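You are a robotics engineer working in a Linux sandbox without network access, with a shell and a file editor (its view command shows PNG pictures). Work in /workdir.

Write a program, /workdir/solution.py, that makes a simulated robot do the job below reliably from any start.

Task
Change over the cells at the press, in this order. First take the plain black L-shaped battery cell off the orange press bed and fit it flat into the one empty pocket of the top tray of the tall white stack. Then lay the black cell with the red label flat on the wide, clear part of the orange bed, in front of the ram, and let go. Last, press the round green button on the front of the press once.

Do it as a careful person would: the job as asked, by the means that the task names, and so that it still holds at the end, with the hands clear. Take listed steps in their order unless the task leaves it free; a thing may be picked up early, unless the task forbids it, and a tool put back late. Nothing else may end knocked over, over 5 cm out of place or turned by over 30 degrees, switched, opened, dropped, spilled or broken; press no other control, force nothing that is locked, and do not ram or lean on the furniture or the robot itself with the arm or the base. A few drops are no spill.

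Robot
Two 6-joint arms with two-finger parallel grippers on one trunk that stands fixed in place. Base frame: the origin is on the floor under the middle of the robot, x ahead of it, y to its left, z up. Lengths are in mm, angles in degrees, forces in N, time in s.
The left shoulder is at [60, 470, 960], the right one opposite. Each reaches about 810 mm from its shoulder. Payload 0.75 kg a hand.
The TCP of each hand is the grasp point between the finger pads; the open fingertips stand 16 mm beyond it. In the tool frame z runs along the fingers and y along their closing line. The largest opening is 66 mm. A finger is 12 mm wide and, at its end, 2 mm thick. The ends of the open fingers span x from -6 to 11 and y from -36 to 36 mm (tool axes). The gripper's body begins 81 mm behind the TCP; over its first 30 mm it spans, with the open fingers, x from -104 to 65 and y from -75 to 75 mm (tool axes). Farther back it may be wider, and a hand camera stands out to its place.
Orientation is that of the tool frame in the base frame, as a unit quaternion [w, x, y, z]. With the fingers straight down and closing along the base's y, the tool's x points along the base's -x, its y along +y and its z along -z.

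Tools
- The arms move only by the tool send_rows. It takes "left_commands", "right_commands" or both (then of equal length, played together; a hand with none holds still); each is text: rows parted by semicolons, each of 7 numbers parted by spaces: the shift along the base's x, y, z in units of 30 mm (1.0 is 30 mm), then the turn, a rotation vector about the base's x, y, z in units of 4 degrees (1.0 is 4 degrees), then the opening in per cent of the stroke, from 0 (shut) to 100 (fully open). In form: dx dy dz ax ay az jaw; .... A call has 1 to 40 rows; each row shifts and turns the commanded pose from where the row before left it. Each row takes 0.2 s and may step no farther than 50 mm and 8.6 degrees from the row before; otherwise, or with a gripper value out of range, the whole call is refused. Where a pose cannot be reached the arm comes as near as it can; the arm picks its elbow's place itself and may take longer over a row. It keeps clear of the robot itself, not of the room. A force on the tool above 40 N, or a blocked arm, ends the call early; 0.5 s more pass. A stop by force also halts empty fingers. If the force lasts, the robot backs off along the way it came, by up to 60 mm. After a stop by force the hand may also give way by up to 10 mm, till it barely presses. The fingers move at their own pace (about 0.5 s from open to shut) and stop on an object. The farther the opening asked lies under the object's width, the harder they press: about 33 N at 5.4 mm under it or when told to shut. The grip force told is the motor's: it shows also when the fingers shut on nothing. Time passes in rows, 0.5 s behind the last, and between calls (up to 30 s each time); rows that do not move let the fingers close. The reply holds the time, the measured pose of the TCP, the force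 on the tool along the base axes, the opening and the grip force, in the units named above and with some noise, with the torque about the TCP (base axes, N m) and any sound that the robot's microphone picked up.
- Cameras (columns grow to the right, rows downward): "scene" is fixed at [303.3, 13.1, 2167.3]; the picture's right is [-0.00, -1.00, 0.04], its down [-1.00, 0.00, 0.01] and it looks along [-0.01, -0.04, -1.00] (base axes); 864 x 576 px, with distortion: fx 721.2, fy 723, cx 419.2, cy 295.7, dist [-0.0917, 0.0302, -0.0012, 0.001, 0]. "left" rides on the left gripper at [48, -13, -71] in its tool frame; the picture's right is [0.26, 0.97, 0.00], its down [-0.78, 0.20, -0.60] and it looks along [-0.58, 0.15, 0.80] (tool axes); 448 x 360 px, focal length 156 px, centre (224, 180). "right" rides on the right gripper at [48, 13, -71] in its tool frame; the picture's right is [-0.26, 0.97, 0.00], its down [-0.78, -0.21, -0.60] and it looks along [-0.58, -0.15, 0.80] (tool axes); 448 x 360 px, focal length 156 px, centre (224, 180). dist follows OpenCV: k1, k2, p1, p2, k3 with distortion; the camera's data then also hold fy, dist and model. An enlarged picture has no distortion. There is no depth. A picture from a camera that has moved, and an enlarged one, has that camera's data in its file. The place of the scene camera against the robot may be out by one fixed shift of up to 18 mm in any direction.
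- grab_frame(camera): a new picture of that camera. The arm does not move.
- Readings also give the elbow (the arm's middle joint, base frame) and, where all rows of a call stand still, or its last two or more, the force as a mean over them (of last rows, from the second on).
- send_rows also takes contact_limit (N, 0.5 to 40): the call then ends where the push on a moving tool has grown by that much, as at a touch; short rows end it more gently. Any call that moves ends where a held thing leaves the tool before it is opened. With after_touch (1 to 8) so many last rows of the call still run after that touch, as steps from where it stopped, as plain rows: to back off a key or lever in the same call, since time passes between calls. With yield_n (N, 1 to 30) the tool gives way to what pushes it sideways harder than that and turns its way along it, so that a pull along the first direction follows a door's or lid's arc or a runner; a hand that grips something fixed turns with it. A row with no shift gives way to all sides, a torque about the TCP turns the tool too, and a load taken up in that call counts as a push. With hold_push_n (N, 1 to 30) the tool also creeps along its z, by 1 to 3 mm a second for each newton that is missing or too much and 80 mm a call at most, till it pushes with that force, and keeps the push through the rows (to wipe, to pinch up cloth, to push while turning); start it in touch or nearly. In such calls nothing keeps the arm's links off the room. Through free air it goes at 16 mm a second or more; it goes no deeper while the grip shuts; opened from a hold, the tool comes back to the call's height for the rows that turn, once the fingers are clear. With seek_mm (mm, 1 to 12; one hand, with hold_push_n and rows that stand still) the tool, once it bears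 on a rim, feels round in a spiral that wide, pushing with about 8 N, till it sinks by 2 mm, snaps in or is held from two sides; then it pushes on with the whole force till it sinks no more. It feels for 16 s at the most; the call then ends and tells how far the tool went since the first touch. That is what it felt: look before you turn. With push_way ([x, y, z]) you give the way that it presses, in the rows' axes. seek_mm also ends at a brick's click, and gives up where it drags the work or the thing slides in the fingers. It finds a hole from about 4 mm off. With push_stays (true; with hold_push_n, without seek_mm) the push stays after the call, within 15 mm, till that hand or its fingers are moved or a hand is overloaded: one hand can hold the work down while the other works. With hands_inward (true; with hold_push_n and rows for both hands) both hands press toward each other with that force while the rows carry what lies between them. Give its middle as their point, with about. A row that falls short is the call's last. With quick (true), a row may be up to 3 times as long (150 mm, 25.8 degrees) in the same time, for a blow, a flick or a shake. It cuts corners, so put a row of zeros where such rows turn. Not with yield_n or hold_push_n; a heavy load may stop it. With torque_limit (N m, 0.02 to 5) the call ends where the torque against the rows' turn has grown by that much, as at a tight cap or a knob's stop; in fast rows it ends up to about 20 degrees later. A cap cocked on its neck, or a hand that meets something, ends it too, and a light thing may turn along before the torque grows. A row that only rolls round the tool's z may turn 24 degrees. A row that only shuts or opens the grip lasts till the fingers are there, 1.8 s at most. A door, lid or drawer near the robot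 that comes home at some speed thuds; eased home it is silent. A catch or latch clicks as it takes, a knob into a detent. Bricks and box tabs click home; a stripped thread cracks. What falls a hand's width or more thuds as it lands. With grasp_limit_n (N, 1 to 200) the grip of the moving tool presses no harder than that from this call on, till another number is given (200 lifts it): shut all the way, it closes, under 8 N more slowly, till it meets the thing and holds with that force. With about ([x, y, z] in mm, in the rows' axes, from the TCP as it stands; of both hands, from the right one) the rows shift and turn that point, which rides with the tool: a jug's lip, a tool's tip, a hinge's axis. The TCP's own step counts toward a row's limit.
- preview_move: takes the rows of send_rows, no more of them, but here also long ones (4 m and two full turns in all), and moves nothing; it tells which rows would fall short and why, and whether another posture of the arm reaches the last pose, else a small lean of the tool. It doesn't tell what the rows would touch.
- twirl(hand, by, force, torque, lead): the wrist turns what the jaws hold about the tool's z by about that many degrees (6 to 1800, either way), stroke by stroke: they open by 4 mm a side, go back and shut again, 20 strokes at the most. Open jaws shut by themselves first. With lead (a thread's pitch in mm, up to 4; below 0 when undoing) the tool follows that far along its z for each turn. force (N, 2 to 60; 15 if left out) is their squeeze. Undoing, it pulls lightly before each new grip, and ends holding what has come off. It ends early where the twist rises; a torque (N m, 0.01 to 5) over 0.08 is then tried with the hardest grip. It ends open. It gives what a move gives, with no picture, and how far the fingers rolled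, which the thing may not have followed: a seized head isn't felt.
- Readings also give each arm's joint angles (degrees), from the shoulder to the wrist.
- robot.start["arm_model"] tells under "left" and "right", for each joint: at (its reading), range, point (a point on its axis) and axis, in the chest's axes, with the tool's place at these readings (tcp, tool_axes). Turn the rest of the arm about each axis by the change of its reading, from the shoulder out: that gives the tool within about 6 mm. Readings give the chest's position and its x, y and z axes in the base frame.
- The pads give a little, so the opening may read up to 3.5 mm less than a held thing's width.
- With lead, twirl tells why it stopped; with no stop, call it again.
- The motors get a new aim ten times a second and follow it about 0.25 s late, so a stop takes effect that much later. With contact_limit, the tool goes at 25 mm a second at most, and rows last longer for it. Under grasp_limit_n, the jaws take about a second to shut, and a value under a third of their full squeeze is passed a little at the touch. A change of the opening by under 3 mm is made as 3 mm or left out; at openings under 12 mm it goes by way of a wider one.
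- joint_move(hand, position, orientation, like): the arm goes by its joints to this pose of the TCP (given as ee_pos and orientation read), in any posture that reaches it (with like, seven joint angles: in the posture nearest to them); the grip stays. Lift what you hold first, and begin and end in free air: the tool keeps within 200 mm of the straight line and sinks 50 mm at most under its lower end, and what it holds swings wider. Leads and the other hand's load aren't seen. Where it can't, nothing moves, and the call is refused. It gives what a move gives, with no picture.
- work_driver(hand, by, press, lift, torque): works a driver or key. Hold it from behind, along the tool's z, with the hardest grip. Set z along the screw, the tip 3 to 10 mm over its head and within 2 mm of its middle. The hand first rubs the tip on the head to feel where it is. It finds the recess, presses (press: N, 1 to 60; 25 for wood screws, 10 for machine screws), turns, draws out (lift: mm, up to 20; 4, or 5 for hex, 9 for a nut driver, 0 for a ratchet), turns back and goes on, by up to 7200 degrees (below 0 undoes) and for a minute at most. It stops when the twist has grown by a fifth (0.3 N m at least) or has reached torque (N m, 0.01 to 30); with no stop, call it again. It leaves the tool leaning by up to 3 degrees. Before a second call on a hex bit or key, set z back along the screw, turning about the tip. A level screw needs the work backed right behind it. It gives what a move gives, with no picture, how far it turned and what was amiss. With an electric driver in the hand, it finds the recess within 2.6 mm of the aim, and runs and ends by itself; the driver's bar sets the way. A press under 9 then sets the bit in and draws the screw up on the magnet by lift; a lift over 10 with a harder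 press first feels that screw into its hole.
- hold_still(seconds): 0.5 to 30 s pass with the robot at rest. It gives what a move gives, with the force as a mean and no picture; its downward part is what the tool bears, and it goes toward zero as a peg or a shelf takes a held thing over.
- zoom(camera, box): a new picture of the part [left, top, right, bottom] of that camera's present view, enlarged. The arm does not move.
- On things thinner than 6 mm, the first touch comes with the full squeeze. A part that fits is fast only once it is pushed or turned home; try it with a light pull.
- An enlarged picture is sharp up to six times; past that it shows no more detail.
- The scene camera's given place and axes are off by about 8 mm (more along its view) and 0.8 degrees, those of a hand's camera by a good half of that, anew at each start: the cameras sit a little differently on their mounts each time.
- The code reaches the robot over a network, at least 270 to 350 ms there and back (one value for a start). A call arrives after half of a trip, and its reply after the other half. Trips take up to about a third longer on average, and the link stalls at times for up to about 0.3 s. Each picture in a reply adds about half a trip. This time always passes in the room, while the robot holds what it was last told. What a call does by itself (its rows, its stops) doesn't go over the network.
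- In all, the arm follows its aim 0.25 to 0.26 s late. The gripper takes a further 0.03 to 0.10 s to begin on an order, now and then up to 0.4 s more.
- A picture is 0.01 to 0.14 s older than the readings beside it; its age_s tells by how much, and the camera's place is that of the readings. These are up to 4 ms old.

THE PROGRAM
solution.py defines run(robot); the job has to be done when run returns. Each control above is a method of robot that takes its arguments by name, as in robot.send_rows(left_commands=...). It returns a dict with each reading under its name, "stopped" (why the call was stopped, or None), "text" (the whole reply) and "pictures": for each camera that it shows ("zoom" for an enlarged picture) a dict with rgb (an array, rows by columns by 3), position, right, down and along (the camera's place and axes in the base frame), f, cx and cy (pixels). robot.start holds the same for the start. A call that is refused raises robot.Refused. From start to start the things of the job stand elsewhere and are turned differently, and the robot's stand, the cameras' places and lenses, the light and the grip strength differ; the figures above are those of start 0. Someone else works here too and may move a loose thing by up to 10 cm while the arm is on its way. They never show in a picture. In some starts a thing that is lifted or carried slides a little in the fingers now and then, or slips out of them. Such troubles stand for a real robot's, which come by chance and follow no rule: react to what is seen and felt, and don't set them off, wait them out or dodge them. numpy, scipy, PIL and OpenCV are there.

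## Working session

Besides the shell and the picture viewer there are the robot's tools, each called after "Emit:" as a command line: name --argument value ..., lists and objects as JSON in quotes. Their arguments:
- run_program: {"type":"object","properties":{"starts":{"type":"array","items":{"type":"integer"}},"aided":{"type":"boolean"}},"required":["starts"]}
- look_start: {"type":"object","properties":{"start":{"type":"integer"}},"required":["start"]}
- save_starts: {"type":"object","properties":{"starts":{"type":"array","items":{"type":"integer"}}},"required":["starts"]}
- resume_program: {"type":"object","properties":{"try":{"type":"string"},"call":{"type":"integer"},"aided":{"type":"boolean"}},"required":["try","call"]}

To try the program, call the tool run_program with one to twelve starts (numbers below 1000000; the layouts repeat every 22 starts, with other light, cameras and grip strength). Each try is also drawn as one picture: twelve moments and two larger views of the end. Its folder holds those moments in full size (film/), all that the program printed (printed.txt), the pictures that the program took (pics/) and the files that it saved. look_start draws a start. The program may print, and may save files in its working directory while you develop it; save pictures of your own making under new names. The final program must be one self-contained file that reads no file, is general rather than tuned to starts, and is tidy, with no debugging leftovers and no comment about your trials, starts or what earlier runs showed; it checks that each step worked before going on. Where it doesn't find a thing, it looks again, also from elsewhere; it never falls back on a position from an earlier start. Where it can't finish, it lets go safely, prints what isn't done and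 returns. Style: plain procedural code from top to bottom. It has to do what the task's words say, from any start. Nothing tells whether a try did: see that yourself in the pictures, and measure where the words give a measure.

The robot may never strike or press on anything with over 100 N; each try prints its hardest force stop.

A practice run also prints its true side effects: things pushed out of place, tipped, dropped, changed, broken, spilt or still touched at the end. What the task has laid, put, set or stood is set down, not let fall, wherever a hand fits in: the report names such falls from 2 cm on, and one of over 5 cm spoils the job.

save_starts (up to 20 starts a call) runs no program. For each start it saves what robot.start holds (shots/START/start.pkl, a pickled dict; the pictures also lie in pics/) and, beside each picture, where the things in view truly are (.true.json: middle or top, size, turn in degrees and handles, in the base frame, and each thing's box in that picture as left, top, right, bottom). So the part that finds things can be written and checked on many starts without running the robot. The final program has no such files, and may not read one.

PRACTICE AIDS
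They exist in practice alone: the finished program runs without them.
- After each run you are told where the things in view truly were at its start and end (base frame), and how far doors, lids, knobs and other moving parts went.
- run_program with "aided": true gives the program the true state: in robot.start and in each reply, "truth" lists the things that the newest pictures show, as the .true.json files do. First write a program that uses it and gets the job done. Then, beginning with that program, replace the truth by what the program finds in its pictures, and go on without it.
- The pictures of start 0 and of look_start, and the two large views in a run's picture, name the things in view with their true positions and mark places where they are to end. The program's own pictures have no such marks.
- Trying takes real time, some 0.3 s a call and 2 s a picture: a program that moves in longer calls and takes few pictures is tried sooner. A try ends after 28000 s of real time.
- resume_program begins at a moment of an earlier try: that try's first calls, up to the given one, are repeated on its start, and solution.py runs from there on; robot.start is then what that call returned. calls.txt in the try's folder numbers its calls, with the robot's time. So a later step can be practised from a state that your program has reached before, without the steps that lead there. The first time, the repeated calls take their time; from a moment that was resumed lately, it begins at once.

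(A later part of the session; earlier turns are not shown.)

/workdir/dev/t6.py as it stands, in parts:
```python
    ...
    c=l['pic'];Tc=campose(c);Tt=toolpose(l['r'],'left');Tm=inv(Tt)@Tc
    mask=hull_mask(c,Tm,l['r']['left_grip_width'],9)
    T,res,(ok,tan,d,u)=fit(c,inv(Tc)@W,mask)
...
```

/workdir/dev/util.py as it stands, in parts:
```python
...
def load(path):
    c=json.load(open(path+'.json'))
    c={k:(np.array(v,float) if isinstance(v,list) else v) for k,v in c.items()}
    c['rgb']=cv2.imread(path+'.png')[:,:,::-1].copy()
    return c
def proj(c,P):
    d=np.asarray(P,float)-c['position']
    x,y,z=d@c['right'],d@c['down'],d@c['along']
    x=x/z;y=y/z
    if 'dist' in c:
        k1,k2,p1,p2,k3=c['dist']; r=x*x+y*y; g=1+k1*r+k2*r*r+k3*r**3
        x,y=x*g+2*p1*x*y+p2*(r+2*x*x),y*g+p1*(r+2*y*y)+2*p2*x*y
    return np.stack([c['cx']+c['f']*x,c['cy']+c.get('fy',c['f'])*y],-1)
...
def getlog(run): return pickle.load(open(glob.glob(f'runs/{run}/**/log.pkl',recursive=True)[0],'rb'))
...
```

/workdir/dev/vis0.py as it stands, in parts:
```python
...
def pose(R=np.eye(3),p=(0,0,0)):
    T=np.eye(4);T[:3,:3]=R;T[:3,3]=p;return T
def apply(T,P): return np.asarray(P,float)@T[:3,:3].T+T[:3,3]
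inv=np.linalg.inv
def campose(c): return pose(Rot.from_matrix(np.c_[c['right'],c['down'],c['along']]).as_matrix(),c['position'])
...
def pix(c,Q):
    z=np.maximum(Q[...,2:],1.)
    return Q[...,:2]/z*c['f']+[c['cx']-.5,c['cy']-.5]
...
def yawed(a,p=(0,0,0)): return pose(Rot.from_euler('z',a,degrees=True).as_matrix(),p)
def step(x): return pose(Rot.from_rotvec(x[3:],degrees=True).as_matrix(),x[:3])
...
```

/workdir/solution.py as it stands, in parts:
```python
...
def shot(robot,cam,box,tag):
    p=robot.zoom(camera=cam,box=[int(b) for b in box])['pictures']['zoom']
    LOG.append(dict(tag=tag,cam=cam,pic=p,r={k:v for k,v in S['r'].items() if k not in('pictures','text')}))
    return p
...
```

View /workdir/v/a.png

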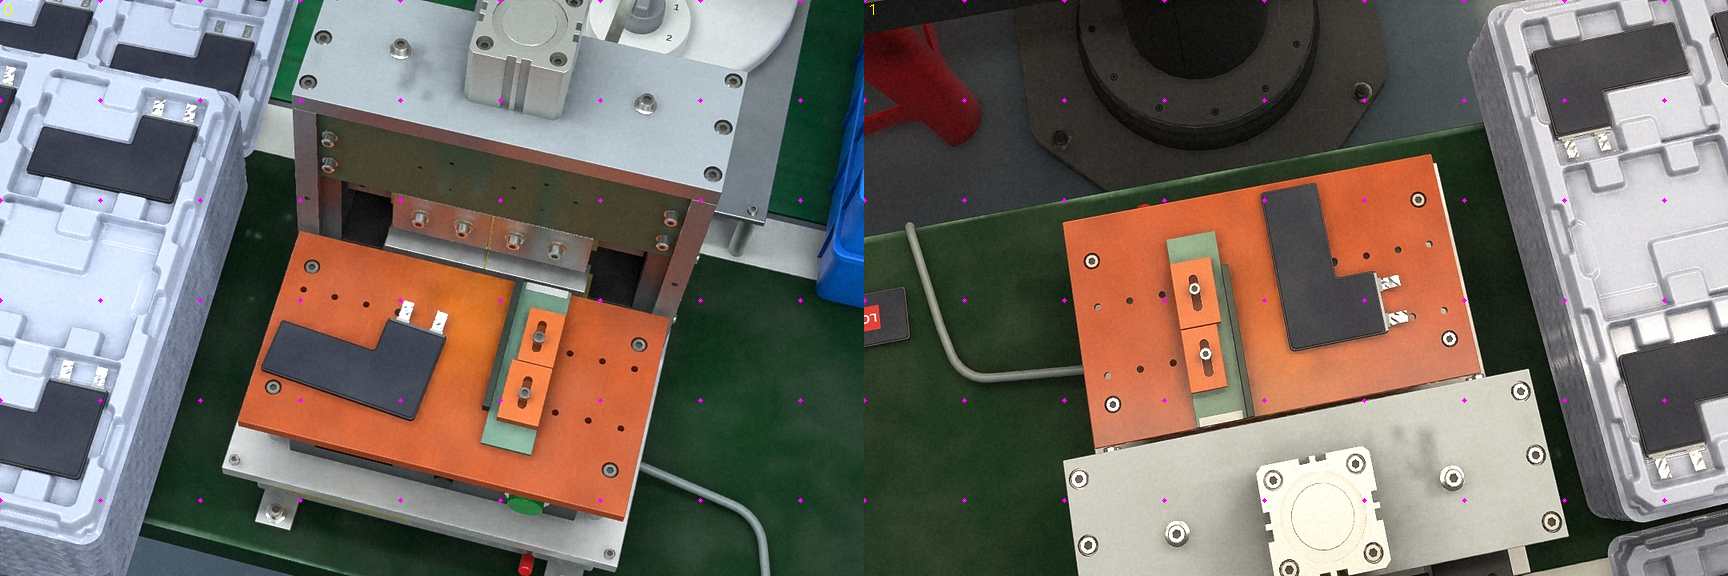

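```bash
cd /workdir; cat > dev/t7.py <<'E'
from util import *
from vis0 import *
from scipy.optimize import least_squares
np.set_printoptions(precision=1,suppress=True,linewidth=200)
a=getlog('005_start7')[0]['pic'];b=getlog('005_start2')[0]['pic']
o=864
# name: pixel in a, pixel in b   (points in the layout with bed y=-2; b is shifted by +50)
pts={'bedFL':((238,423),(1432-o,154)),'bedFR':((624,518),(1063-o,222)),'bedRL':((299,231),(1479-o,372)),'bedRR':((669,320),(1095-o,448)),
'topFL':((293,96),(1528-o,369)),'topFR':((721,192),(1063-o,461)),'screwL':((309,81),(1521-o,391)),'screwR':((713,174),(1079-o,479)),
'cylR':((557,60),(1273-o,481)),'cylL':((484,44),(1355-o,464)),'fenceScrew':((524,392),(1194-o,289)),'fenceFL':((481,443),(1214-o,232)),'fenceFR':((531,454),(1167-o,240)),
'blackF':((483,407),(1228-o,264)),'blockFL':((500,418),(1210-o,257)),'nut':((401,47),(1452-o,478))}
known=[('a',yawed(-95,(418,12,875)),[(-49,-30.5,1),(49,-30.5,1),(-49,4.5,3.5),(11,4.5,3.5)],[(260,366),(413,421),(278,319),(378,351)]),
('b',yawed(0,(411,37,875)),[(-49,-30.5,3.5),(49,-30.5,3.5),(-49,4.5,3.5),(11,4.5,3.5)],[(1261-o,193),(1290-o,352),(1318-o,183),(1335-o,275)]),
('a',yawed(-88.7,(528,203,860)),[(-49,-30.5,1),(49,-30.5,1),(-49,4.5,3.5),(11,4.5,3.5)],[(25,171),(172,204),(42,125),(133,144)]),
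('b',yawed(-88.7,(330,249,860)),[(-49,-30.5,3.5),(49,-30.5,3.5),(-49,4.5,3.5),(11,4.5,3.5)],[(1677-o,22),(1532-o,54),(1687-o,73),(1603-o,92)])]
names=list(pts);C={'a':a,'b':b};ctr=np.array([425,0,875.])
def cams(v): return {k:inv(campose(C[k]))@pose(p=ctr)@step(v[6*i:6*i+6])@pose(p=-ctr) for i,k in enumerate('ab')}
def f(v):
    T=cams(v);P=v[12:].reshape(-1,3);r=[]
    for p,n in zip(P,names):
        r+=[pix(a,apply(T['a'],p))-pts[n][0],pix(b,apply(T['b'],p+[0,50,0]))-pts[n][1]]
    for k,Tw,X,u in known: r.append((pix(C[k],apply(T[k]@Tw,X))-u).ravel()*.7)
    r.append((P[:4,2]-875)*3);r.append(v[:12]/np.tile([20,20,20,.8,.8,.8],2))
    return np.concatenate(r)
r=least_squares(f,np.r_[np.zeros(12),np.tile(ctr,len(names))],loss='soft_l1')
print(r.x[:12],np.abs(r.fun).max())
for n,p in zip(names,r.x[12:].reshape(-1,3)):print(n,p)
T=cams(r.x)['a']
def onplane(uv,ax,val):
    Ti=inv(T);d=Ti[:3,:3]@[(uv[0]+.5-a['cx'])/a['f'],(uv[1]+.5-a['cy'])/a['f'],1];return Ti[:3,3]+d*(val-Ti[ax,3])/d[ax]
print('button',onplane((525,506),0,364),onplane((506,503),0,364),onplane((545,509),0,364))
for z in (805,810,815):print('base corner',onplane((222,466),2,z),onplane((619,570),2,z))
print('bed bottom',onplane((241,428),0,360))
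E
python3 dev/t7.py
```

```text
[  2.3 -15.8  -5.    0.7   0.1  -0.9   9.9  -3.7  -7.6   0.2  -0.2   0.1] 3.2955403734435205
bedFL [356.1  67.1 874.9]
bedFR [ 356.2 -168.2  875. ]
bedRL [492.2  66.5 875. ]
bedRR [ 492.3 -168.5  875. ]
topFL [ 500.8   71.5 1003. ]
topFR [ 501.3 -170.7 1005.1]
screwL [ 510.8   64.8 1005.9]
screwR [ 511.3 -164.2 1005.4]
cylR [ 530.2  -67.9 1046.9]
cylL [ 529.9  -28.  1046.9]
fenceScrew [413.7 -94.1 888.5]
fenceFL [380.  -76.6 876.8]
fenceFR [ 379.9 -106.4  878.9]
blackF [401.5 -71.9 880.4]
blockFL [395.7 -82.8 883.3]
nut [ 545.3   20.5 1008. ]
button [ 364.  -111.1  837.8] [364.  -99.5 835.1] [ 364.  -123.2  840.9]
base corner [353.8  80.4 805. ] [ 351.4 -177.6  805. ]
base corner [351.8  79.5 810. ] [ 349.4 -177.2  810. ]
base corner [349.8  78.6 815. ] [ 347.5 -176.8  815. ]
bed bottom [360.   67.  857.6]
```

```bash
cd /workdir; mkdir -p src; cat > src/10_head.py <<'E'
"""Cell changeover at the press.

The left hand moves the plain cell from the press bed into the empty tray pocket, the right
hand lays the red-label cell on the bed and then presses the green button once.

The scene camera finds the things roughly. The arms' readings are some degrees off, so each
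hand then measures its own place by fitting known outlines in its camera's pictures.
Poses are 4 x 4 matrices; lengths are in mm and angles in degrees.
"""
import cv2
import numpy as np
from numpy.linalg import inv, norm
from scipy.optimize import least_squares
from scipy.spatial.transform import Rotation

# Heights of the surfaces that a cell can lie on.
LEVEL = {"bed": 875.0, "tray": 860.0, "bench": 760.0}

# A cell, seen from above in its own frame: x along the long arm, the tabs toward +y.
CELL = np.array([[-49, -30.5], [49, -30.5], [49, 28.5], [11, 28.5], [11, 4.5], [-49, 4.5]])
CELL_THICK = 4.0
CELL_WEIGHT_POINT = np.array([7.0, -7.0, 0.0])
GRIP_POINT = np.array([0.0, -13.0, 0.0])
GRIP_WIDTH = 35.0
LABEL = np.array([[-30, -19], [-6, -19], [-6, -7], [-30, -7]])

# The tray's pockets, in the frame of a cell that lies in the first one.
POCKETS = np.array([[x, y, 0.0] for x in (0, 124) for y in (0, 99, 198)])
POCKET_STEP = 3.0

# The press, in a frame on the middle of its bed's top, x toward the ram.
BED = np.array([[-68, -117], [68, -117], [68, 117], [-68, 117]])
BED_THICK = 10.0
CLEAR_SPOT = np.array([0.0, 48.0, 0.0])
BUTTON = np.array([-61.0, -60.0, -39.0])
PRESS_BOXES = [([74, -123, -115], [170, 123, 131]), ([96, -30, 131], [170, 60, 190]),
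               ([-46, -57, 0], [68, -19, 15]), ([-77, -130, -115], [74, 130, -12])]

# The hand, in its tool frame. Finger points are for the +y finger with the jaws shut.
STROKE = 66.0
TIP = np.array([3.0, 0.0, 16.0])
TIP_HALF_WIDTH = 4.9
FINGER_EDGES = [([8.2, 2.8, 14.5], [12.3, 11.8, -6], [1, 1, 0], 14),
                ([5.9, 0, 16], [0.1, 0, 16], [0, -1, 1], 8),
                ([-2.6, 0.15, 14], [-12.7, 2.95, -14], [-1, -1, 0], 14)]
FINGER_HULL = np.array([[7.9, 0, 16], [7.9, 2.1, 16], [-1.9, 0, 16], [-1.9, 2.1, 16], [16, 0, -27],
                        [18, 34, -32], [-18, 0, -27], [-18, 30, -27], [22, 36, -62], [22, 0, -62],
                        [-24, 0, -62], [-24, 36, -62]])
HAND_BOXES = [([-24, -75, -100], [24, 75, -81]), ([-104, -23, -128], [-60, 23, -83]),
              ([38, -27, -95], [66, 27, -68]), ([-22, -69, -81], [22, 69, -30]),
              ([-35, -35, -200], [35, 35, -100])]
HAND_POINTS = np.array([[x, y, z] for a, b in HAND_BOXES for x in np.linspace(a[0], b[0], 3)
                        for y in np.linspace(a[1], b[1], 7) for z in np.linspace(a[2], b[2], 3)])

# The arm: which of the seven readings are joints, how far each joint's command has to lead
# it before it moves, and the least bend of the elbow at which the arm still steers well.
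JOINTS = [0, 1, 3, 4, 5, 6]
FRICTION_LEAD = np.array([0.17, 1.05, 0.42, 0.1, 0.18, 0.1])
LEAST_ELBOW = 36.0


# ---------------------------------------------------------------- poses

def pose(shift=(0, 0, 0), turn=(0, 0, 0)):
    """The pose with this position and this rotation vector."""
    result = np.eye(4)
    result[:3, :3] = Rotation.from_rotvec(turn, degrees=True).as_matrix()
    result[:3, 3] = shift
    return result


def apply(frame, points):
    return np.asarray(points, float) @ frame[:3, :3].T + frame[:3, 3]


def difference(start, end):
    """The shift and the rotation vector, in base axes, that lead from one pose to another."""
    turn = Rotation.from_matrix(end[:3, :3] @ start[:3, :3].T).as_rotvec(degrees=True)
    return np.concatenate([end[:3, 3] - start[:3, 3], turn])


def displaced(frame, change):
    """The pose shifted and turned about its own origin, in base axes."""
    result = pose(frame[:3, 3] + change[:3], change[3:])
    result[:3, :3] = result[:3, :3] @ frame[:3, :3]
    return result


def raised(frame, height):
    return pose([0, 0, height]) @ frame


def heading(frame):
    return np.degrees(np.arctan2(frame[1, 0], frame[0, 0]))


def slant(frame):
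    return np.degrees(np.arccos(min(1.0, abs(frame[2, 2]))))


def hand_pose(tip, yaw, lean=0.0):
    """Fingers down with their tips at a point. At yaw 0 the camera is on the robot's side;
    a positive lean tips the hand about its closing line toward the camera's side."""
    return pose(tip, [0, 0, yaw]) @ pose(turn=[0, 180 - lean, 0]) @ pose(-TIP)


E
cat > src/20_arm.py <<'E'
# ---------------------------------------------------------------- arms

def make_arm(robot, hand):
    """All that is known of one arm. 'error' leads from its read pose to its true one."""
    start = robot.start
    model = start["arm_model"][hand]
    chest = np.eye(4)
    chest[:3, :3] = np.transpose(start["chest axes"])
    chest[:3, 3] = start["chest position"]
    axes = np.array(model["axis"])[JOINTS] @ chest[:3, :3].T
    arm = {"robot": robot, "hand": hand, "reply": start, "side": 1 if hand == "left" else -1,
           "axes": axes / norm(axes, axis=1, keepdims=True),
           "pivots": apply(chest, np.array(model["point"])[JOINTS]),
           "zero": np.array(model["at"])[JOINTS], "range": np.array(model["range"])[JOINTS],
           "lead": np.zeros(6), "error": np.zeros(6), "opening": STROKE, "calibrated": False}
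    arm["home"] = read_pose(arm)
    arm["told_mount"] = inv(arm["home"]) @ camera_pose(start["pictures"][hand])
    arm["mount"] = arm["told_mount"]
    return arm


def reading(arm, name):
    return np.array(arm["reply"][f"{arm['hand']}_{name}"], float)


def read_pose(arm):
    result = pose(reading(arm, "ee_pos"))
    result[:3, :3] = Rotation.from_quat(np.roll(reading(arm, "orientation"), -1)).as_matrix()
    return result


def true_pose(arm):
    return displaced(read_pose(arm), arm["error"])


def forward(arm, angles):
    """The tool's pose at these joint angles, and its change per degree of each joint."""
    turns = Rotation.from_rotvec(arm["axes"] * (angles - arm["zero"])[:, None], degrees=True)
    frame, axes, pivots = np.eye(4), [], []
    for axis, pivot, turn in zip(arm["axes"], arm["pivots"], turns.as_matrix()):
        axes.append(frame[:3, :3] @ axis)
        pivots.append(apply(frame, pivot))
        joint = np.eye(4)
        joint[:3, :3], joint[:3, 3] = turn, pivot - turn @ pivot
        frame = frame @ joint
    frame = frame @ arm["home"]
    sweep = np.radians(np.cross(axes, frame[:3, 3] - pivots))
    return frame, np.hstack([sweep, axes]).T


def solve(arm, goal, angles):
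    """Joint angles, near the given ones, that bring the read pose as near the goal as can be."""
    low, high = arm["range"].T + [[3], [-3]]
    low[2], low[5], high[5] = LEAST_ELBOW - 10, -np.inf, np.inf
    for _ in range(30):
        frame, rates = forward(arm, angles)
        change = np.linalg.lstsq(rates, difference(frame, goal), rcond=1e-4)[0]
        last, angles = angles, np.clip(angles + change / max(1, abs(change).max() / 30), low, high)
        if abs(angles - last).max() < 1e-3:
            break
    return angles


def joints(arm):
    return solve(arm, read_pose(arm), reading(arm, "joint angles")[JOINTS])


def posture(arm, goal):
    """The joint angles for a true pose, elbow up and with the wrist's roll within a half turn."""
    goal = displaced(goal, -arm["error"])
    way = goal[:3, 3] - arm["pivots"][0]
    waist = -arm["side"] * np.degrees(np.arctan2(way[1], way[0]))
    roll = (waist + arm["side"] * heading(goal)) % 360 - 180
    angles = solve(arm, goal, np.array([waist, 20, 80, 0, 80, roll]))
    angles[5] = (angles[5] + 180) % 360 - 180
    return angles


def send(arm, steps, **options):
    """Play steps (shift and rotation vector); returns why the robot stopped, or None."""
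    rows = []
    for change in steps:
        count = int(max(norm(change[:3]) / 48, norm(change[3:]) / 8.4)) + 1
        numbers = [*change[:3] / count / 30, *change[3:] / count / 4, 100 * arm["opening"] / STROKE]
        rows += [" ".join(f"{number:.4f}" for number in numbers)] * count
    for first in range(0, len(rows), 40):
        options[arm["hand"] + "_commands"] = ";".join(rows[first:first + 40])
        arm["reply"] = arm["robot"].send_rows(**options)
        if arm["reply"]["stopped"]:
            return arm["reply"]["stopped"]
    return None


def move(arm, *goals, pace=25.0):
    """Go through true poses along straight lines, leading each joint by its friction."""
    angles = first = joints(arm)
    lead = arm["lead"]
    here, aim, steps = read_pose(arm), forward(arm, angles + lead)[0], []
    for goal in goals:
        end = displaced(goal, -arm["error"])
        twist = inv(here) @ end
        roll = np.degrees(np.arctan2(twist[1, 0] - twist[0, 1], twist[0, 0] + twist[1, 1]))
        roll_sense = np.sign(arm["axes"][5] @ arm["home"][:3, 2])
        wanted = roll_sense * (posture(arm, goal)[5] - angles[5])
        roll += 360 * round((wanted - roll) / 360)
        change = difference(here, end @ pose(turn=[0, 0, -roll]))
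        count = int(max(norm(change[:3]) / pace, (norm(change[3:]) + abs(roll)) / 7)) + 1
        for part in np.arange(1, count + 1) / count:
            point = displaced(here, part * change) @ pose(turn=[0, 0, part * roll])
            last, angles = angles, solve(arm, point, angles)
            lead = np.clip(lead + 20 * (angles - last), -FRICTION_LEAD, FRICTION_LEAD)
            last_aim, aim = aim, forward(arm, angles + lead)[0]
            steps.append(difference(last_aim, aim))
        here = end
    stopped = send(arm, steps + [np.zeros(6)])
    reached = joints(arm)
    stuck = np.clip(lead + angles - reached, -FRICTION_LEAD, FRICTION_LEAD)
    arm["lead"] = np.where(abs(reached - first) > 0.3, lead, stuck)
    return stopped


def set_opening(arm, opening):
    """Move the fingers alone and return the opening that they come to."""
    arm["opening"] = opening
    send(arm, [np.zeros(6)] * 3)
    return reading(arm, "grip_width")


def holding(arm):
    return arm["opening"] < GRIP_WIDTH and abs(reading(arm, "grip_width") - GRIP_WIDTH + 1.5) < 5


def park(arm):
    """Lift the hand and take it out to its side, clear of the work and of the scene camera's view."""
    here = true_pose(arm)
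    rest = hand_pose([330, 540 * arm["side"], 1060], 0)
    if norm(here[:3, 3] - rest[:3, 3]) > 40:
        move(arm, rest, pace=35)


E
cat > src/30_vis.py <<'E'
# ---------------------------------------------------------------- pictures

def camera_pose(picture):
    result = pose(picture["position"])
    axes = np.transpose([picture["right"], picture["down"], picture["along"]])
    result[:3, :3] = Rotation.from_matrix(axes).as_matrix()
    return result


def pixels(picture, points):
    """Where points, given in the camera's frame, show in the picture."""
    middle = np.array([picture["cx"], picture["cy"]]) - 0.5
    return points[..., :2] / np.maximum(points[..., 2:], 1.0) * picture["f"] + middle


def sample(image, places, outside=None):
    places = np.clip(places, -1e4, 1e4).astype(np.float32)
    border = cv2.BORDER_REPLICATE if outside is None else cv2.BORDER_CONSTANT
    return cv2.remap(image, places[..., 0], places[..., 1], cv2.INTER_LINEAR,
                     borderMode=border, borderValue=outside or 0)


def take(robot, camera, points=None):
    """A picture without distortion, enlarged round points given in the camera's frame."""
    whole = robot.start["pictures"][camera]
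    size = np.array(whole["rgb"].shape[1::-1])
    corner, span = np.zeros(2), size
    if points is not None:
        places = np.clip(pixels(whole, points), 0, size)
        low, high = places.min(0), places.max(0)
        span = size * np.clip(((high - low) / size).max(), 0.2, 1)
        corner = np.clip((low + high - span) / 2, 0, size - span)
    box = [int(round(edge)) for edge in (*corner, *(corner + span))]
    picture = dict(robot.zoom(camera=camera, box=box)["pictures"]["zoom"])
    picture["eye"] = camera_pose(picture)
    picture["clear"] = np.ones(picture["rgb"].shape[:2], np.float32)
    return picture


def surroundings(frame, reach):
    """Points that enclose a place and the given reach round it."""
    return apply(frame, [[x, y, 0] for x in (-reach, reach) for y in (-reach, reach)])


def look_down(robot, points=None):
    """A picture of the scene camera, enlarged round points of the room."""
    eye = camera_pose(robot.start["pictures"]["scene"])
    return take(robot, "scene", None if points is None else apply(inv(eye), points))


def look(arm, points=None):
    """A picture of the hand's camera, enlarged round points of the room, the fingers masked."""
    eye = true_pose(arm) @ arm["mount"]
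    picture = take(arm["robot"], arm["hand"], None if points is None else apply(inv(eye), points))
    picture["read"] = picture["eye"] @ inv(arm["told_mount"])
    picture["eye"] = displaced(picture["read"], arm["error"]) @ arm["mount"]
    for side in (-1, 1):
        finger = (FINGER_HULL + [0, reading(arm, "grip_width") / 2, 0]) * [1, side, 1]
        corners = pixels(picture, apply(inv(arm["mount"]), finger))
        cv2.fillConvexPoly(picture["clear"], cv2.convexHull(corners.clip(-2e4, 2e4).astype(np.int32)), 0)
    margin = int(picture["f"] * (0.02 if arm["calibrated"] else 0.08)) + 1
    picture["clear"] = cv2.erode(picture["clear"], np.ones((2 * margin + 1,) * 2, np.uint8))
    return picture


def contrast(picture, ground):
    """An image in which that ground is bright and a black cell on it is dark."""
    red, green, blue = cv2.split(picture["rgb"].astype(np.float32))
    if ground == "bed":
        return red - blue
    if ground == "bench":
        return 3 * np.maximum(green - (red + blue) / 2, -12)
    return (red + green + blue) / 3


def ground_map(picture, ground):
    """+1 where the picture shows that ground's colour, -1 where it shows something else."""
    red, green, blue = cv2.split(cv2.GaussianBlur(picture["rgb"].astype(np.float32), (0, 0), 1))
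    if ground == "bed":
        share = ((red - blue) / (red + 20) - 0.28) / 0.08
    elif ground == "bench":
        share = ((green - np.maximum(red, blue)) / (green + 10) - 0.03) / 0.05
    else:
        white = np.minimum(np.minimum(red, green), blue)
        share = (white / np.percentile(white, 97) - 0.52) / 0.08
    return np.clip(share, -1, 1)


def search(picture, ground, shape, place, reach, yaws, sign=1):
    """Match a flat shape against its ground, in the plane of 'place' and within reach of it.
    Returns the best pose, its score (1 for a whole, perfect match) and the top view that was
    searched, with the scores at the best yaw."""
    grain = 2.0 if reach < 200 else 3.0
    half = int((norm(shape, axis=1).max() + 12) / grain)
    cells = int(reach / grain)
    line = np.arange(-cells - half, cells + half + 1) * grain
    x, y = np.meshgrid(line, line)
    places = pixels(picture, apply(inv(picture["eye"]) @ place, np.dstack([x, y, 0 * x])))
    view = sample(sign * ground_map(picture, ground) * picture["clear"], places, outside=0.0)
    best = None
    for yaw in yaws:
        corners = apply(pose(turn=[0, 0, yaw]), np.c_[shape, 0 * shape[:, 0]])[:, :2] / grain + half
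        inner = np.zeros((2 * half + 1,) * 2, np.uint8)
        cv2.fillPoly(inner, [np.round(corners * 16).astype(np.int32)], 1, shift=4)
        ring = (cv2.distanceTransform(1 - inner, cv2.DIST_L2, 3) * grain <= 10) & (inner == 0)
        pattern = (ring / ring.sum() - inner / inner.sum()).astype(np.float32) / 2
        scores = cv2.matchTemplate(view, pattern, cv2.TM_CCORR)
        if best is None or scores.max() > best[0].max():
            best = scores, yaw
    scores, yaw = best
    row, column = np.unravel_index(scores.argmax(), scores.shape)
    found = place @ pose([(column - cells) * grain, (row - cells) * grain, 0], [0, 0, yaw])
    return found, float(scores.max())


def outline(shape, low, high, offsets=((0, 0, 0),), gap=2.5):
    """Edge points of slabs: their lower and upper rim, the way along them and the way outward."""
    points, ways = [], []
    for start, end in zip(shape, np.roll(shape, -1, axis=0)):
        length = norm(end - start)
        for along in np.arange(3.5, length - 3, gap):
            points.append([*(start + (end - start) * along / length), 0])
            ways.append([*(end - start) / length, 0])
    points = np.vstack([np.add(points, offset) for offset in offsets])
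    ways = np.tile(ways, (len(offsets), 1))
    return points + [0, 0, low], points + [0, 0, high], ways, np.cross(ways, [0, 0, 1])


def cell_edges(offsets=((0, 0, 0),)):
    return outline(CELL, 0.6, 3.2, offsets)


def finger_edges(opening):
    points, ways, outward = [], [], []
    for mirror in ([1, -1, 1], [1, 1, 1]):
        for start, end, out, count in FINGER_EDGES:
            points += list((np.linspace(start, end, count) + [0, opening / 2, 0]) * mirror)
            ways += [np.subtract(end, start) * mirror / norm(np.subtract(end, start))] * count
            outward += [np.multiply(out, mirror)] * count
    return np.array(points), np.array(points), np.array(ways), np.array(outward)


def find_steps(image, places, normals, reach):
    """The strongest rise of the image along each normal: how far off it lies, and its height."""
    offsets = np.arange(-reach - 1.5, reach + 1.6, 0.5)
    lines = places[:, None] + offsets[:, None] * normals[:, None]
    sideways = (normals[:, ::-1] * [1, -1])[:, None]
    profile = np.mean([sample(image, lines + k * sideways) for k in (-2, -1, 0, 1, 2)], axis=0)
    rise = profile[:, 4:] - profile[:, :-4]
    peak = rise[:, 1:-1].argmax(axis=1) + 1
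    before, top, after = (rise[np.arange(len(rise)), peak + k] for k in (-1, 0, 1))
    fine = np.clip((before - after) / np.minimum(before - 2 * top + after, -1e-6), -2, 2) / 4
    return offsets[2:-2][peak] + fine, top * (top >= np.maximum(before, after))


def fit(picture, image, edges, guess, doubt, reach=6.0):
    """Refine a thing's pose so that its edges lie on rises of the image. 'doubt' tells how far
    the guess may be off along and about the thing's axes. Returns the pose, the share of the
    visible edge points that agree with it, and their number."""
    low, high, ways, outward = edges
    start = inv(picture["eye"]) @ guess
    change = np.zeros(6)
    for width in reach * np.array([1, 0.7, 0.45, 0.3, 0.15, 0, 0]):
        frame = start @ pose(change[:3], change[3:])
        facing = np.sum((inv(frame)[:3, 3] - high) * outward, axis=1) > 0
        points = np.where(facing[:, None], low, high)
        places = pixels(picture, apply(frame, points))
        seen = (sample(picture["clear"], places[None], outside=0.0)[0] > 0.99)
        seen &= apply(frame, points)[:, 2] > 20
        if seen.sum() < 15:
            return guess, 0.0, 0
        points, places = points[seen], places[seen]
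        normals = (pixels(picture, apply(frame, points + ways[seen])) - places)[:, ::-1] * [1, -1]
        away = pixels(picture, apply(frame, points + outward[seen])) - places
        normals *= (np.sign(np.sum(normals * away, axis=1)) / norm(normals, axis=1))[:, None]
        scale = picture["f"] / np.median(apply(frame, points)[:, 2])
        span = max(2.5, width * scale)
        offsets, heights = find_steps(image, places, normals, round(span))
        strong = heights > max(8, 0.25 * np.percentile(heights, 70))
        found = places + offsets[:, None] * normals
        noise = max(0.35, 0.15 * scale, (span - 2.5) / 4)

        def misses(trial):
            moved = pixels(picture, apply(start @ pose(trial[:3], trial[3:]), points))
            return np.sum((moved - found) * normals, axis=1)

        def cost(trial):
            gaps = misses(trial)[strong] / noise
            return np.concatenate([np.sign(gaps) * np.sqrt(np.log1p(gaps ** 2)) / 2, trial / doubt])

        change = least_squares(cost, change, x_scale=doubt, max_nfev=15).x
    agree = strong & (abs(misses(change)) < max(1.0, 0.5 * scale))
    return guess @ pose(change[:3], change[3:]), agree.mean(), int(agree.sum())


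E
cat > dev/build.py <<'E'
import glob,sys
src=''.join(open(f).read() for f in sorted(glob.glob('/workdir/src/*.py')))
src=src.rstrip('\n')+'\n'
open('/workdir/dev/core.py','w').write(src)
extra=''.join('\n\n'+open(f).read() for f in sys.argv[1:])
open('/workdir/solution.py','w').write(src+extra)
E
python3 dev/build.py
cat > dev/t8.py <<'E'
from util import *
from core import *
import time
np.set_printoptions(precision=1,suppress=True,linewidth=200)
def truth(i):
    t=json.load(open(f'shots/{i}/pics/000_scene.true.json'))['things'];T={}
    for a in t:T.setdefault(a['name'],a)
    return T
class FakeRobot:
    def __init__(s,i): s.start=pickle.load(open(f'shots/{i}/start.pkl','rb'))
def clearance(tool,press):
    P=apply(inv(press)@tool,HAND_POINTS);best=1e9
    for a,b in PRESS_BOXES:
        d=np.maximum(a-P,P-b);best=min(best,(norm(np.maximum(d,0),axis=1)+np.minimum(d.max(1),0)).min())
    return best
if __name__=='__main__':
  for i in range(22):
    R=FakeRobot(i);arm=make_arm(R,'left');T=truth(i)
    c=T['battery cell'];cell=pose([*c['centre'][:2],875],[0,0,c['yaw']]);press=pose(np.array(T['orange press bed']['top'])-[0,48,0])
    out=[]
    for flip in(0,180):
        s=''
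        for lean in(-15,-8,0,8,15,22,28):
            b=None
            for off in(0,-10,10):
                g=cell@hand_pose(GRIP_POINT+[0,off,0],flip,lean)
                q=posture(arm,raised(g,15));cl=min(clearance(g,press),20)
                sc=min(cl-8,(q[2]-40),0)-abs(off)*.01
                if b is None or sc>b[0]:b=(sc,off,cl,q)
            s+=' %3d:%s'%(lean,'o%+3d c%3d e%3d'%(b[1],b[2],b[3][2]) if b[0]>-4 and abs(b[3][5])<170 else '      -       ')
        print(i,c['yaw'],flip,s)
E
time python3 dev/t8.py
```

```text
0 -44.0 0  -15:      -         -8:      -          0:      -          8:      -         15:o-10 c 13 e 56  22:o +0 c 17 e 68  28:o +0 c 20 e 76
0 -44.0 180  -15:o +0 c 20 e 60  -8:      -          0:      -          8:      -         15:      -         22:      -         28:      -       
1 -1.0 0  -15:      -         -8:      -          0:      -          8:      -         15:      -         22:      -         28:o +0 c 16 e 57
1 -1.0 180  -15:o +0 c 20 e 44  -8:o+10 c 14 e 38   0:      -          8:      -         15:      -         22:      -         28:      -       
2 0.0 0  -15:      -         -8:      -          0:      -          8:      -         15:o +0 c 10 e 58  22:o +0 c 20 e 65  28:o +0 c 17 e 70
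2 0.0 180  -15:o +0 c 20 e 60  -8:o +0 c 20 e 53   0:o +0 c 20 e 42   8:      -         15:      -         22:      -         28:      -       
3 -15.0 0  -15:      -         -8:      -          0:      -          8:      -         15:      -         22:o +0 c 14 e 72  28:o +0 c 20 e 78
3 -15.0 180  -15:o +0 c 20 e 66  -8:o +0 c 20 e 56   0:o +0 c 12 e 43   8:      -         15:      -         22:      -         28:      -       
4 -49.0 0  -15:      -         -8:      -          0:o-10 c  4 e 52   8:o-10 c 14 e 66  15:o +0 c 16 e 76  22:o +0 c 20 e 85  28:o +0 c 20 e 91
4 -49.0 180  -15:      -         -8:      -          0:      -          8:      -         15:      -         22:      -         28:      -       
5 -85.0 0  -15:      -         -8:o-10 c 12 e 39   0:o-10 c 13 e 53   8:o-10 c 15 e 65  15:o-10 c 16 e 73  22:o-10 c 17 e 80  28:o +0 c  8 e 84
5 -85.0 180  -15:o-10 c 16 e 75  -8:o-10 c 15 e 67   0:o-10 c 14 e 56   8:o-10 c 12 e 42  15:      -         22:      -         28:      -       
6 -116.0 0  -15:o +0 c 20 e 40  -8:o +0 c 20 e 47   0:o +0 c 20 e 54   8:o +0 c 14 e 60  15:o +0 c  8 e 64  22:o-10 c 11 e 72  28:o-10 c  7 e 75
6 -116.0 180  -15:o-10 c 14 e 69  -8:o +0 c 11 e 61   0:o +0 c 18 e 55   8:o +0 c 20 e 48  15:o +0 c 20 e 41  22:o-10 c 20 e 39  28:      -       
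7 -95.0 0  -15:      -         -8:      -          0:o-10 c 20 e 40   8:o +0 c 16 e 50  15:o +0 c 14 e 59  22:o +0 c 13 e 67  28:o +0 c 13 e 73
7 -95.0 180  -15:o +0 c 14 e 61  -8:o +0 c 15 e 52   0:o-10 c 20 e 43   8:      -         15:      -         22:      -         28:      -       
8 144.0 0  -15:o +0 c  8 e 70  -8:o+10 c  5 e 59   0:      -          8:      -         15:      -         22:      -         28:      -       
8 144.0 180  -15:      -         -8:      -          0:      -          8:      -         15:      -         22:      -         28:o+10 c 11 e 84
9 -135.0 0  -15:o-10 c 14 e 53  -8:o-10 c 10 e 54   0:      -          8:      -         15:      -         22:      -         28:      -       
9 -135.0 180  -15:      -         -8:      -          0:      -          8:      -         15:      -         22:o-10 c  8 e 53  28:o +0 c 12 e 46
10 -15.0 0  -15:      -         -8:      -          0:      -          8:      -         15:o-10 c  6 e 69  22:o +0 c 19 e 79  28:o +0 c 20 e 85
10 -15.0 180  -15:o +0 c 20 e 73  -8:o +0 c 20 e 65   0:o +0 c 17 e 54   8:      -         15:      -         22:      -         28:      -       
11 -115.0 0  -15:o +0 c 20 e 44  -8:o +0 c 20 e 51   0:o +0 c 18 e 57   8:o +0 c 12 e 63  15:o-10 c 15 e 70  22:o-10 c 10 e 74  28:o-10 c  6 e 77
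11 -115.0 180  -15:o-10 c 13 e 72  -8:o +0 c  9 e 64   0:o +0 c 16 e 59   8:o +0 c 20 e 52  15:o +0 c 20 e 46  22:o-10 c 20 e 45  28:o-10 c 20 e 38
12 12.0 0  -15:      -         -8:      -          0:      -          8:      -         15:      -         22:o+10 c  8 e 65  28:o +0 c 16 e 65
12 12.0 180  -15:o +0 c 20 e 57  -8:o +0 c 17 e 52   0:o+10 c  7 e 49   8:      -         15:      -         22:      -         28:      -       
13 24.0 0  -15:      -         -8:      -          0:      -          8:      -         15:o +0 c  8 e 49  22:o +0 c 20 e 52  28:o +0 c 16 e 54
13 24.0 180  -15:o +0 c 20 e 50  -8:o +0 c 20 e 47   0:o +0 c 20 e 42   8:o+10 c 10 e 44  15:      -         22:      -         28:      -       
14 -110.0 0  -15:      -         -8:o-10 c 15 e 41   0:o-10 c 10 e 50   8:o-10 c  5 e 58  15:      -         22:      -         28:      -       
14 -110.0 180  -15:      -         -8:      -          0:o-10 c  8 e 52   8:o-10 c 13 e 43  15:      -         22:      -         28:      -       
15 -113.0 0  -15:o +0 c 16 e 45  -8:o +0 c 12 e 51   0:o-10 c 15 e 62   8:o-10 c  9 e 67  15:o-10 c  4 e 71  22:      -         28:      -       
15 -113.0 180  -15:      -         -8:o-10 c  7 e 67   0:o-10 c 13 e 62   8:o +0 c  9 e 52  15:o +0 c 14 e 46  22:o-10 c 20 e 44  28:o-10 c 20 e 37
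16 -7.0 0  -15:      -         -8:      -          0:      -          8:      -         15:      -         22:o +0 c 15 e 74  28:o +0 c 18 e 79
16 -7.0 180  -15:o +0 c 20 e 69  -8:o +0 c 20 e 61   0:o +0 c 13 e 50   8:      -         15:      -         22:      -         28:      -       
17 -153.0 0  -15:o +0 c 17 e 59  -8:o-10 c 12 e 60   0:      -          8:      -         15:      -         22:      -         28:      -       
17 -153.0 180  -15:      -         -8:      -          0:      -          8:      -         15:      -         22:      -         28:o +0 c 13 e 63
18 -115.0 0  -15:o-10 c 20 e 45  -8:o +0 c 20 e 47   0:o +0 c 20 e 54   8:o +0 c 17 e 60  15:o +0 c 11 e 65  22:o-10 c 15 e 72  28:o-10 c 11 e 76
18 -115.0 180  -15:o +0 c  9 e 65  -8:o +0 c 14 e 61   0:o +0 c 20 e 55   8:o +0 c 20 e 47  15:o +0 c 20 e 40  22:o-10 c 20 e 37  28:      -       
19 -146.0 0  -15:o +0 c 20 e 54  -8:o +0 c 20 e 53   0:o +0 c 13 e 51   8:o-10 c  7 e 54  15:      -         22:      -         28:      -       
19 -146.0 180  -15:      -         -8:      -          0:      -          8:      -         15:o-10 c  9 e 58  22:o +0 c 16 e 55  28:o +0 c 16 e 55
20 35.0 0  -15:      -         -8:      -          0:      -          8:      -         15:      -         22:o +0 c 10 e 51  28:o +0 c 16 e 52
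20 35.0 180  -15:o +0 c 20 e 51  -8:o +0 c 17 e 50   0:o+10 c 13 e 53   8:      -         15:      -         22:      -         28:      -       
21 -159.0 0  -15:o +0 c 20 e 58  -8:o +0 c 15 e 54   0:o-10 c  7 e 54   8:      -         15:      -         22:      -         28:      -       
21 -159.0 180  -15:      -         -8:      -          0:      -          8:      -         15:      -         22:o-10 c 10 e 65  28:o +0 c 16 e 63
real	0m1.542s
user	0m1.559s
sys	0m0.076s
```

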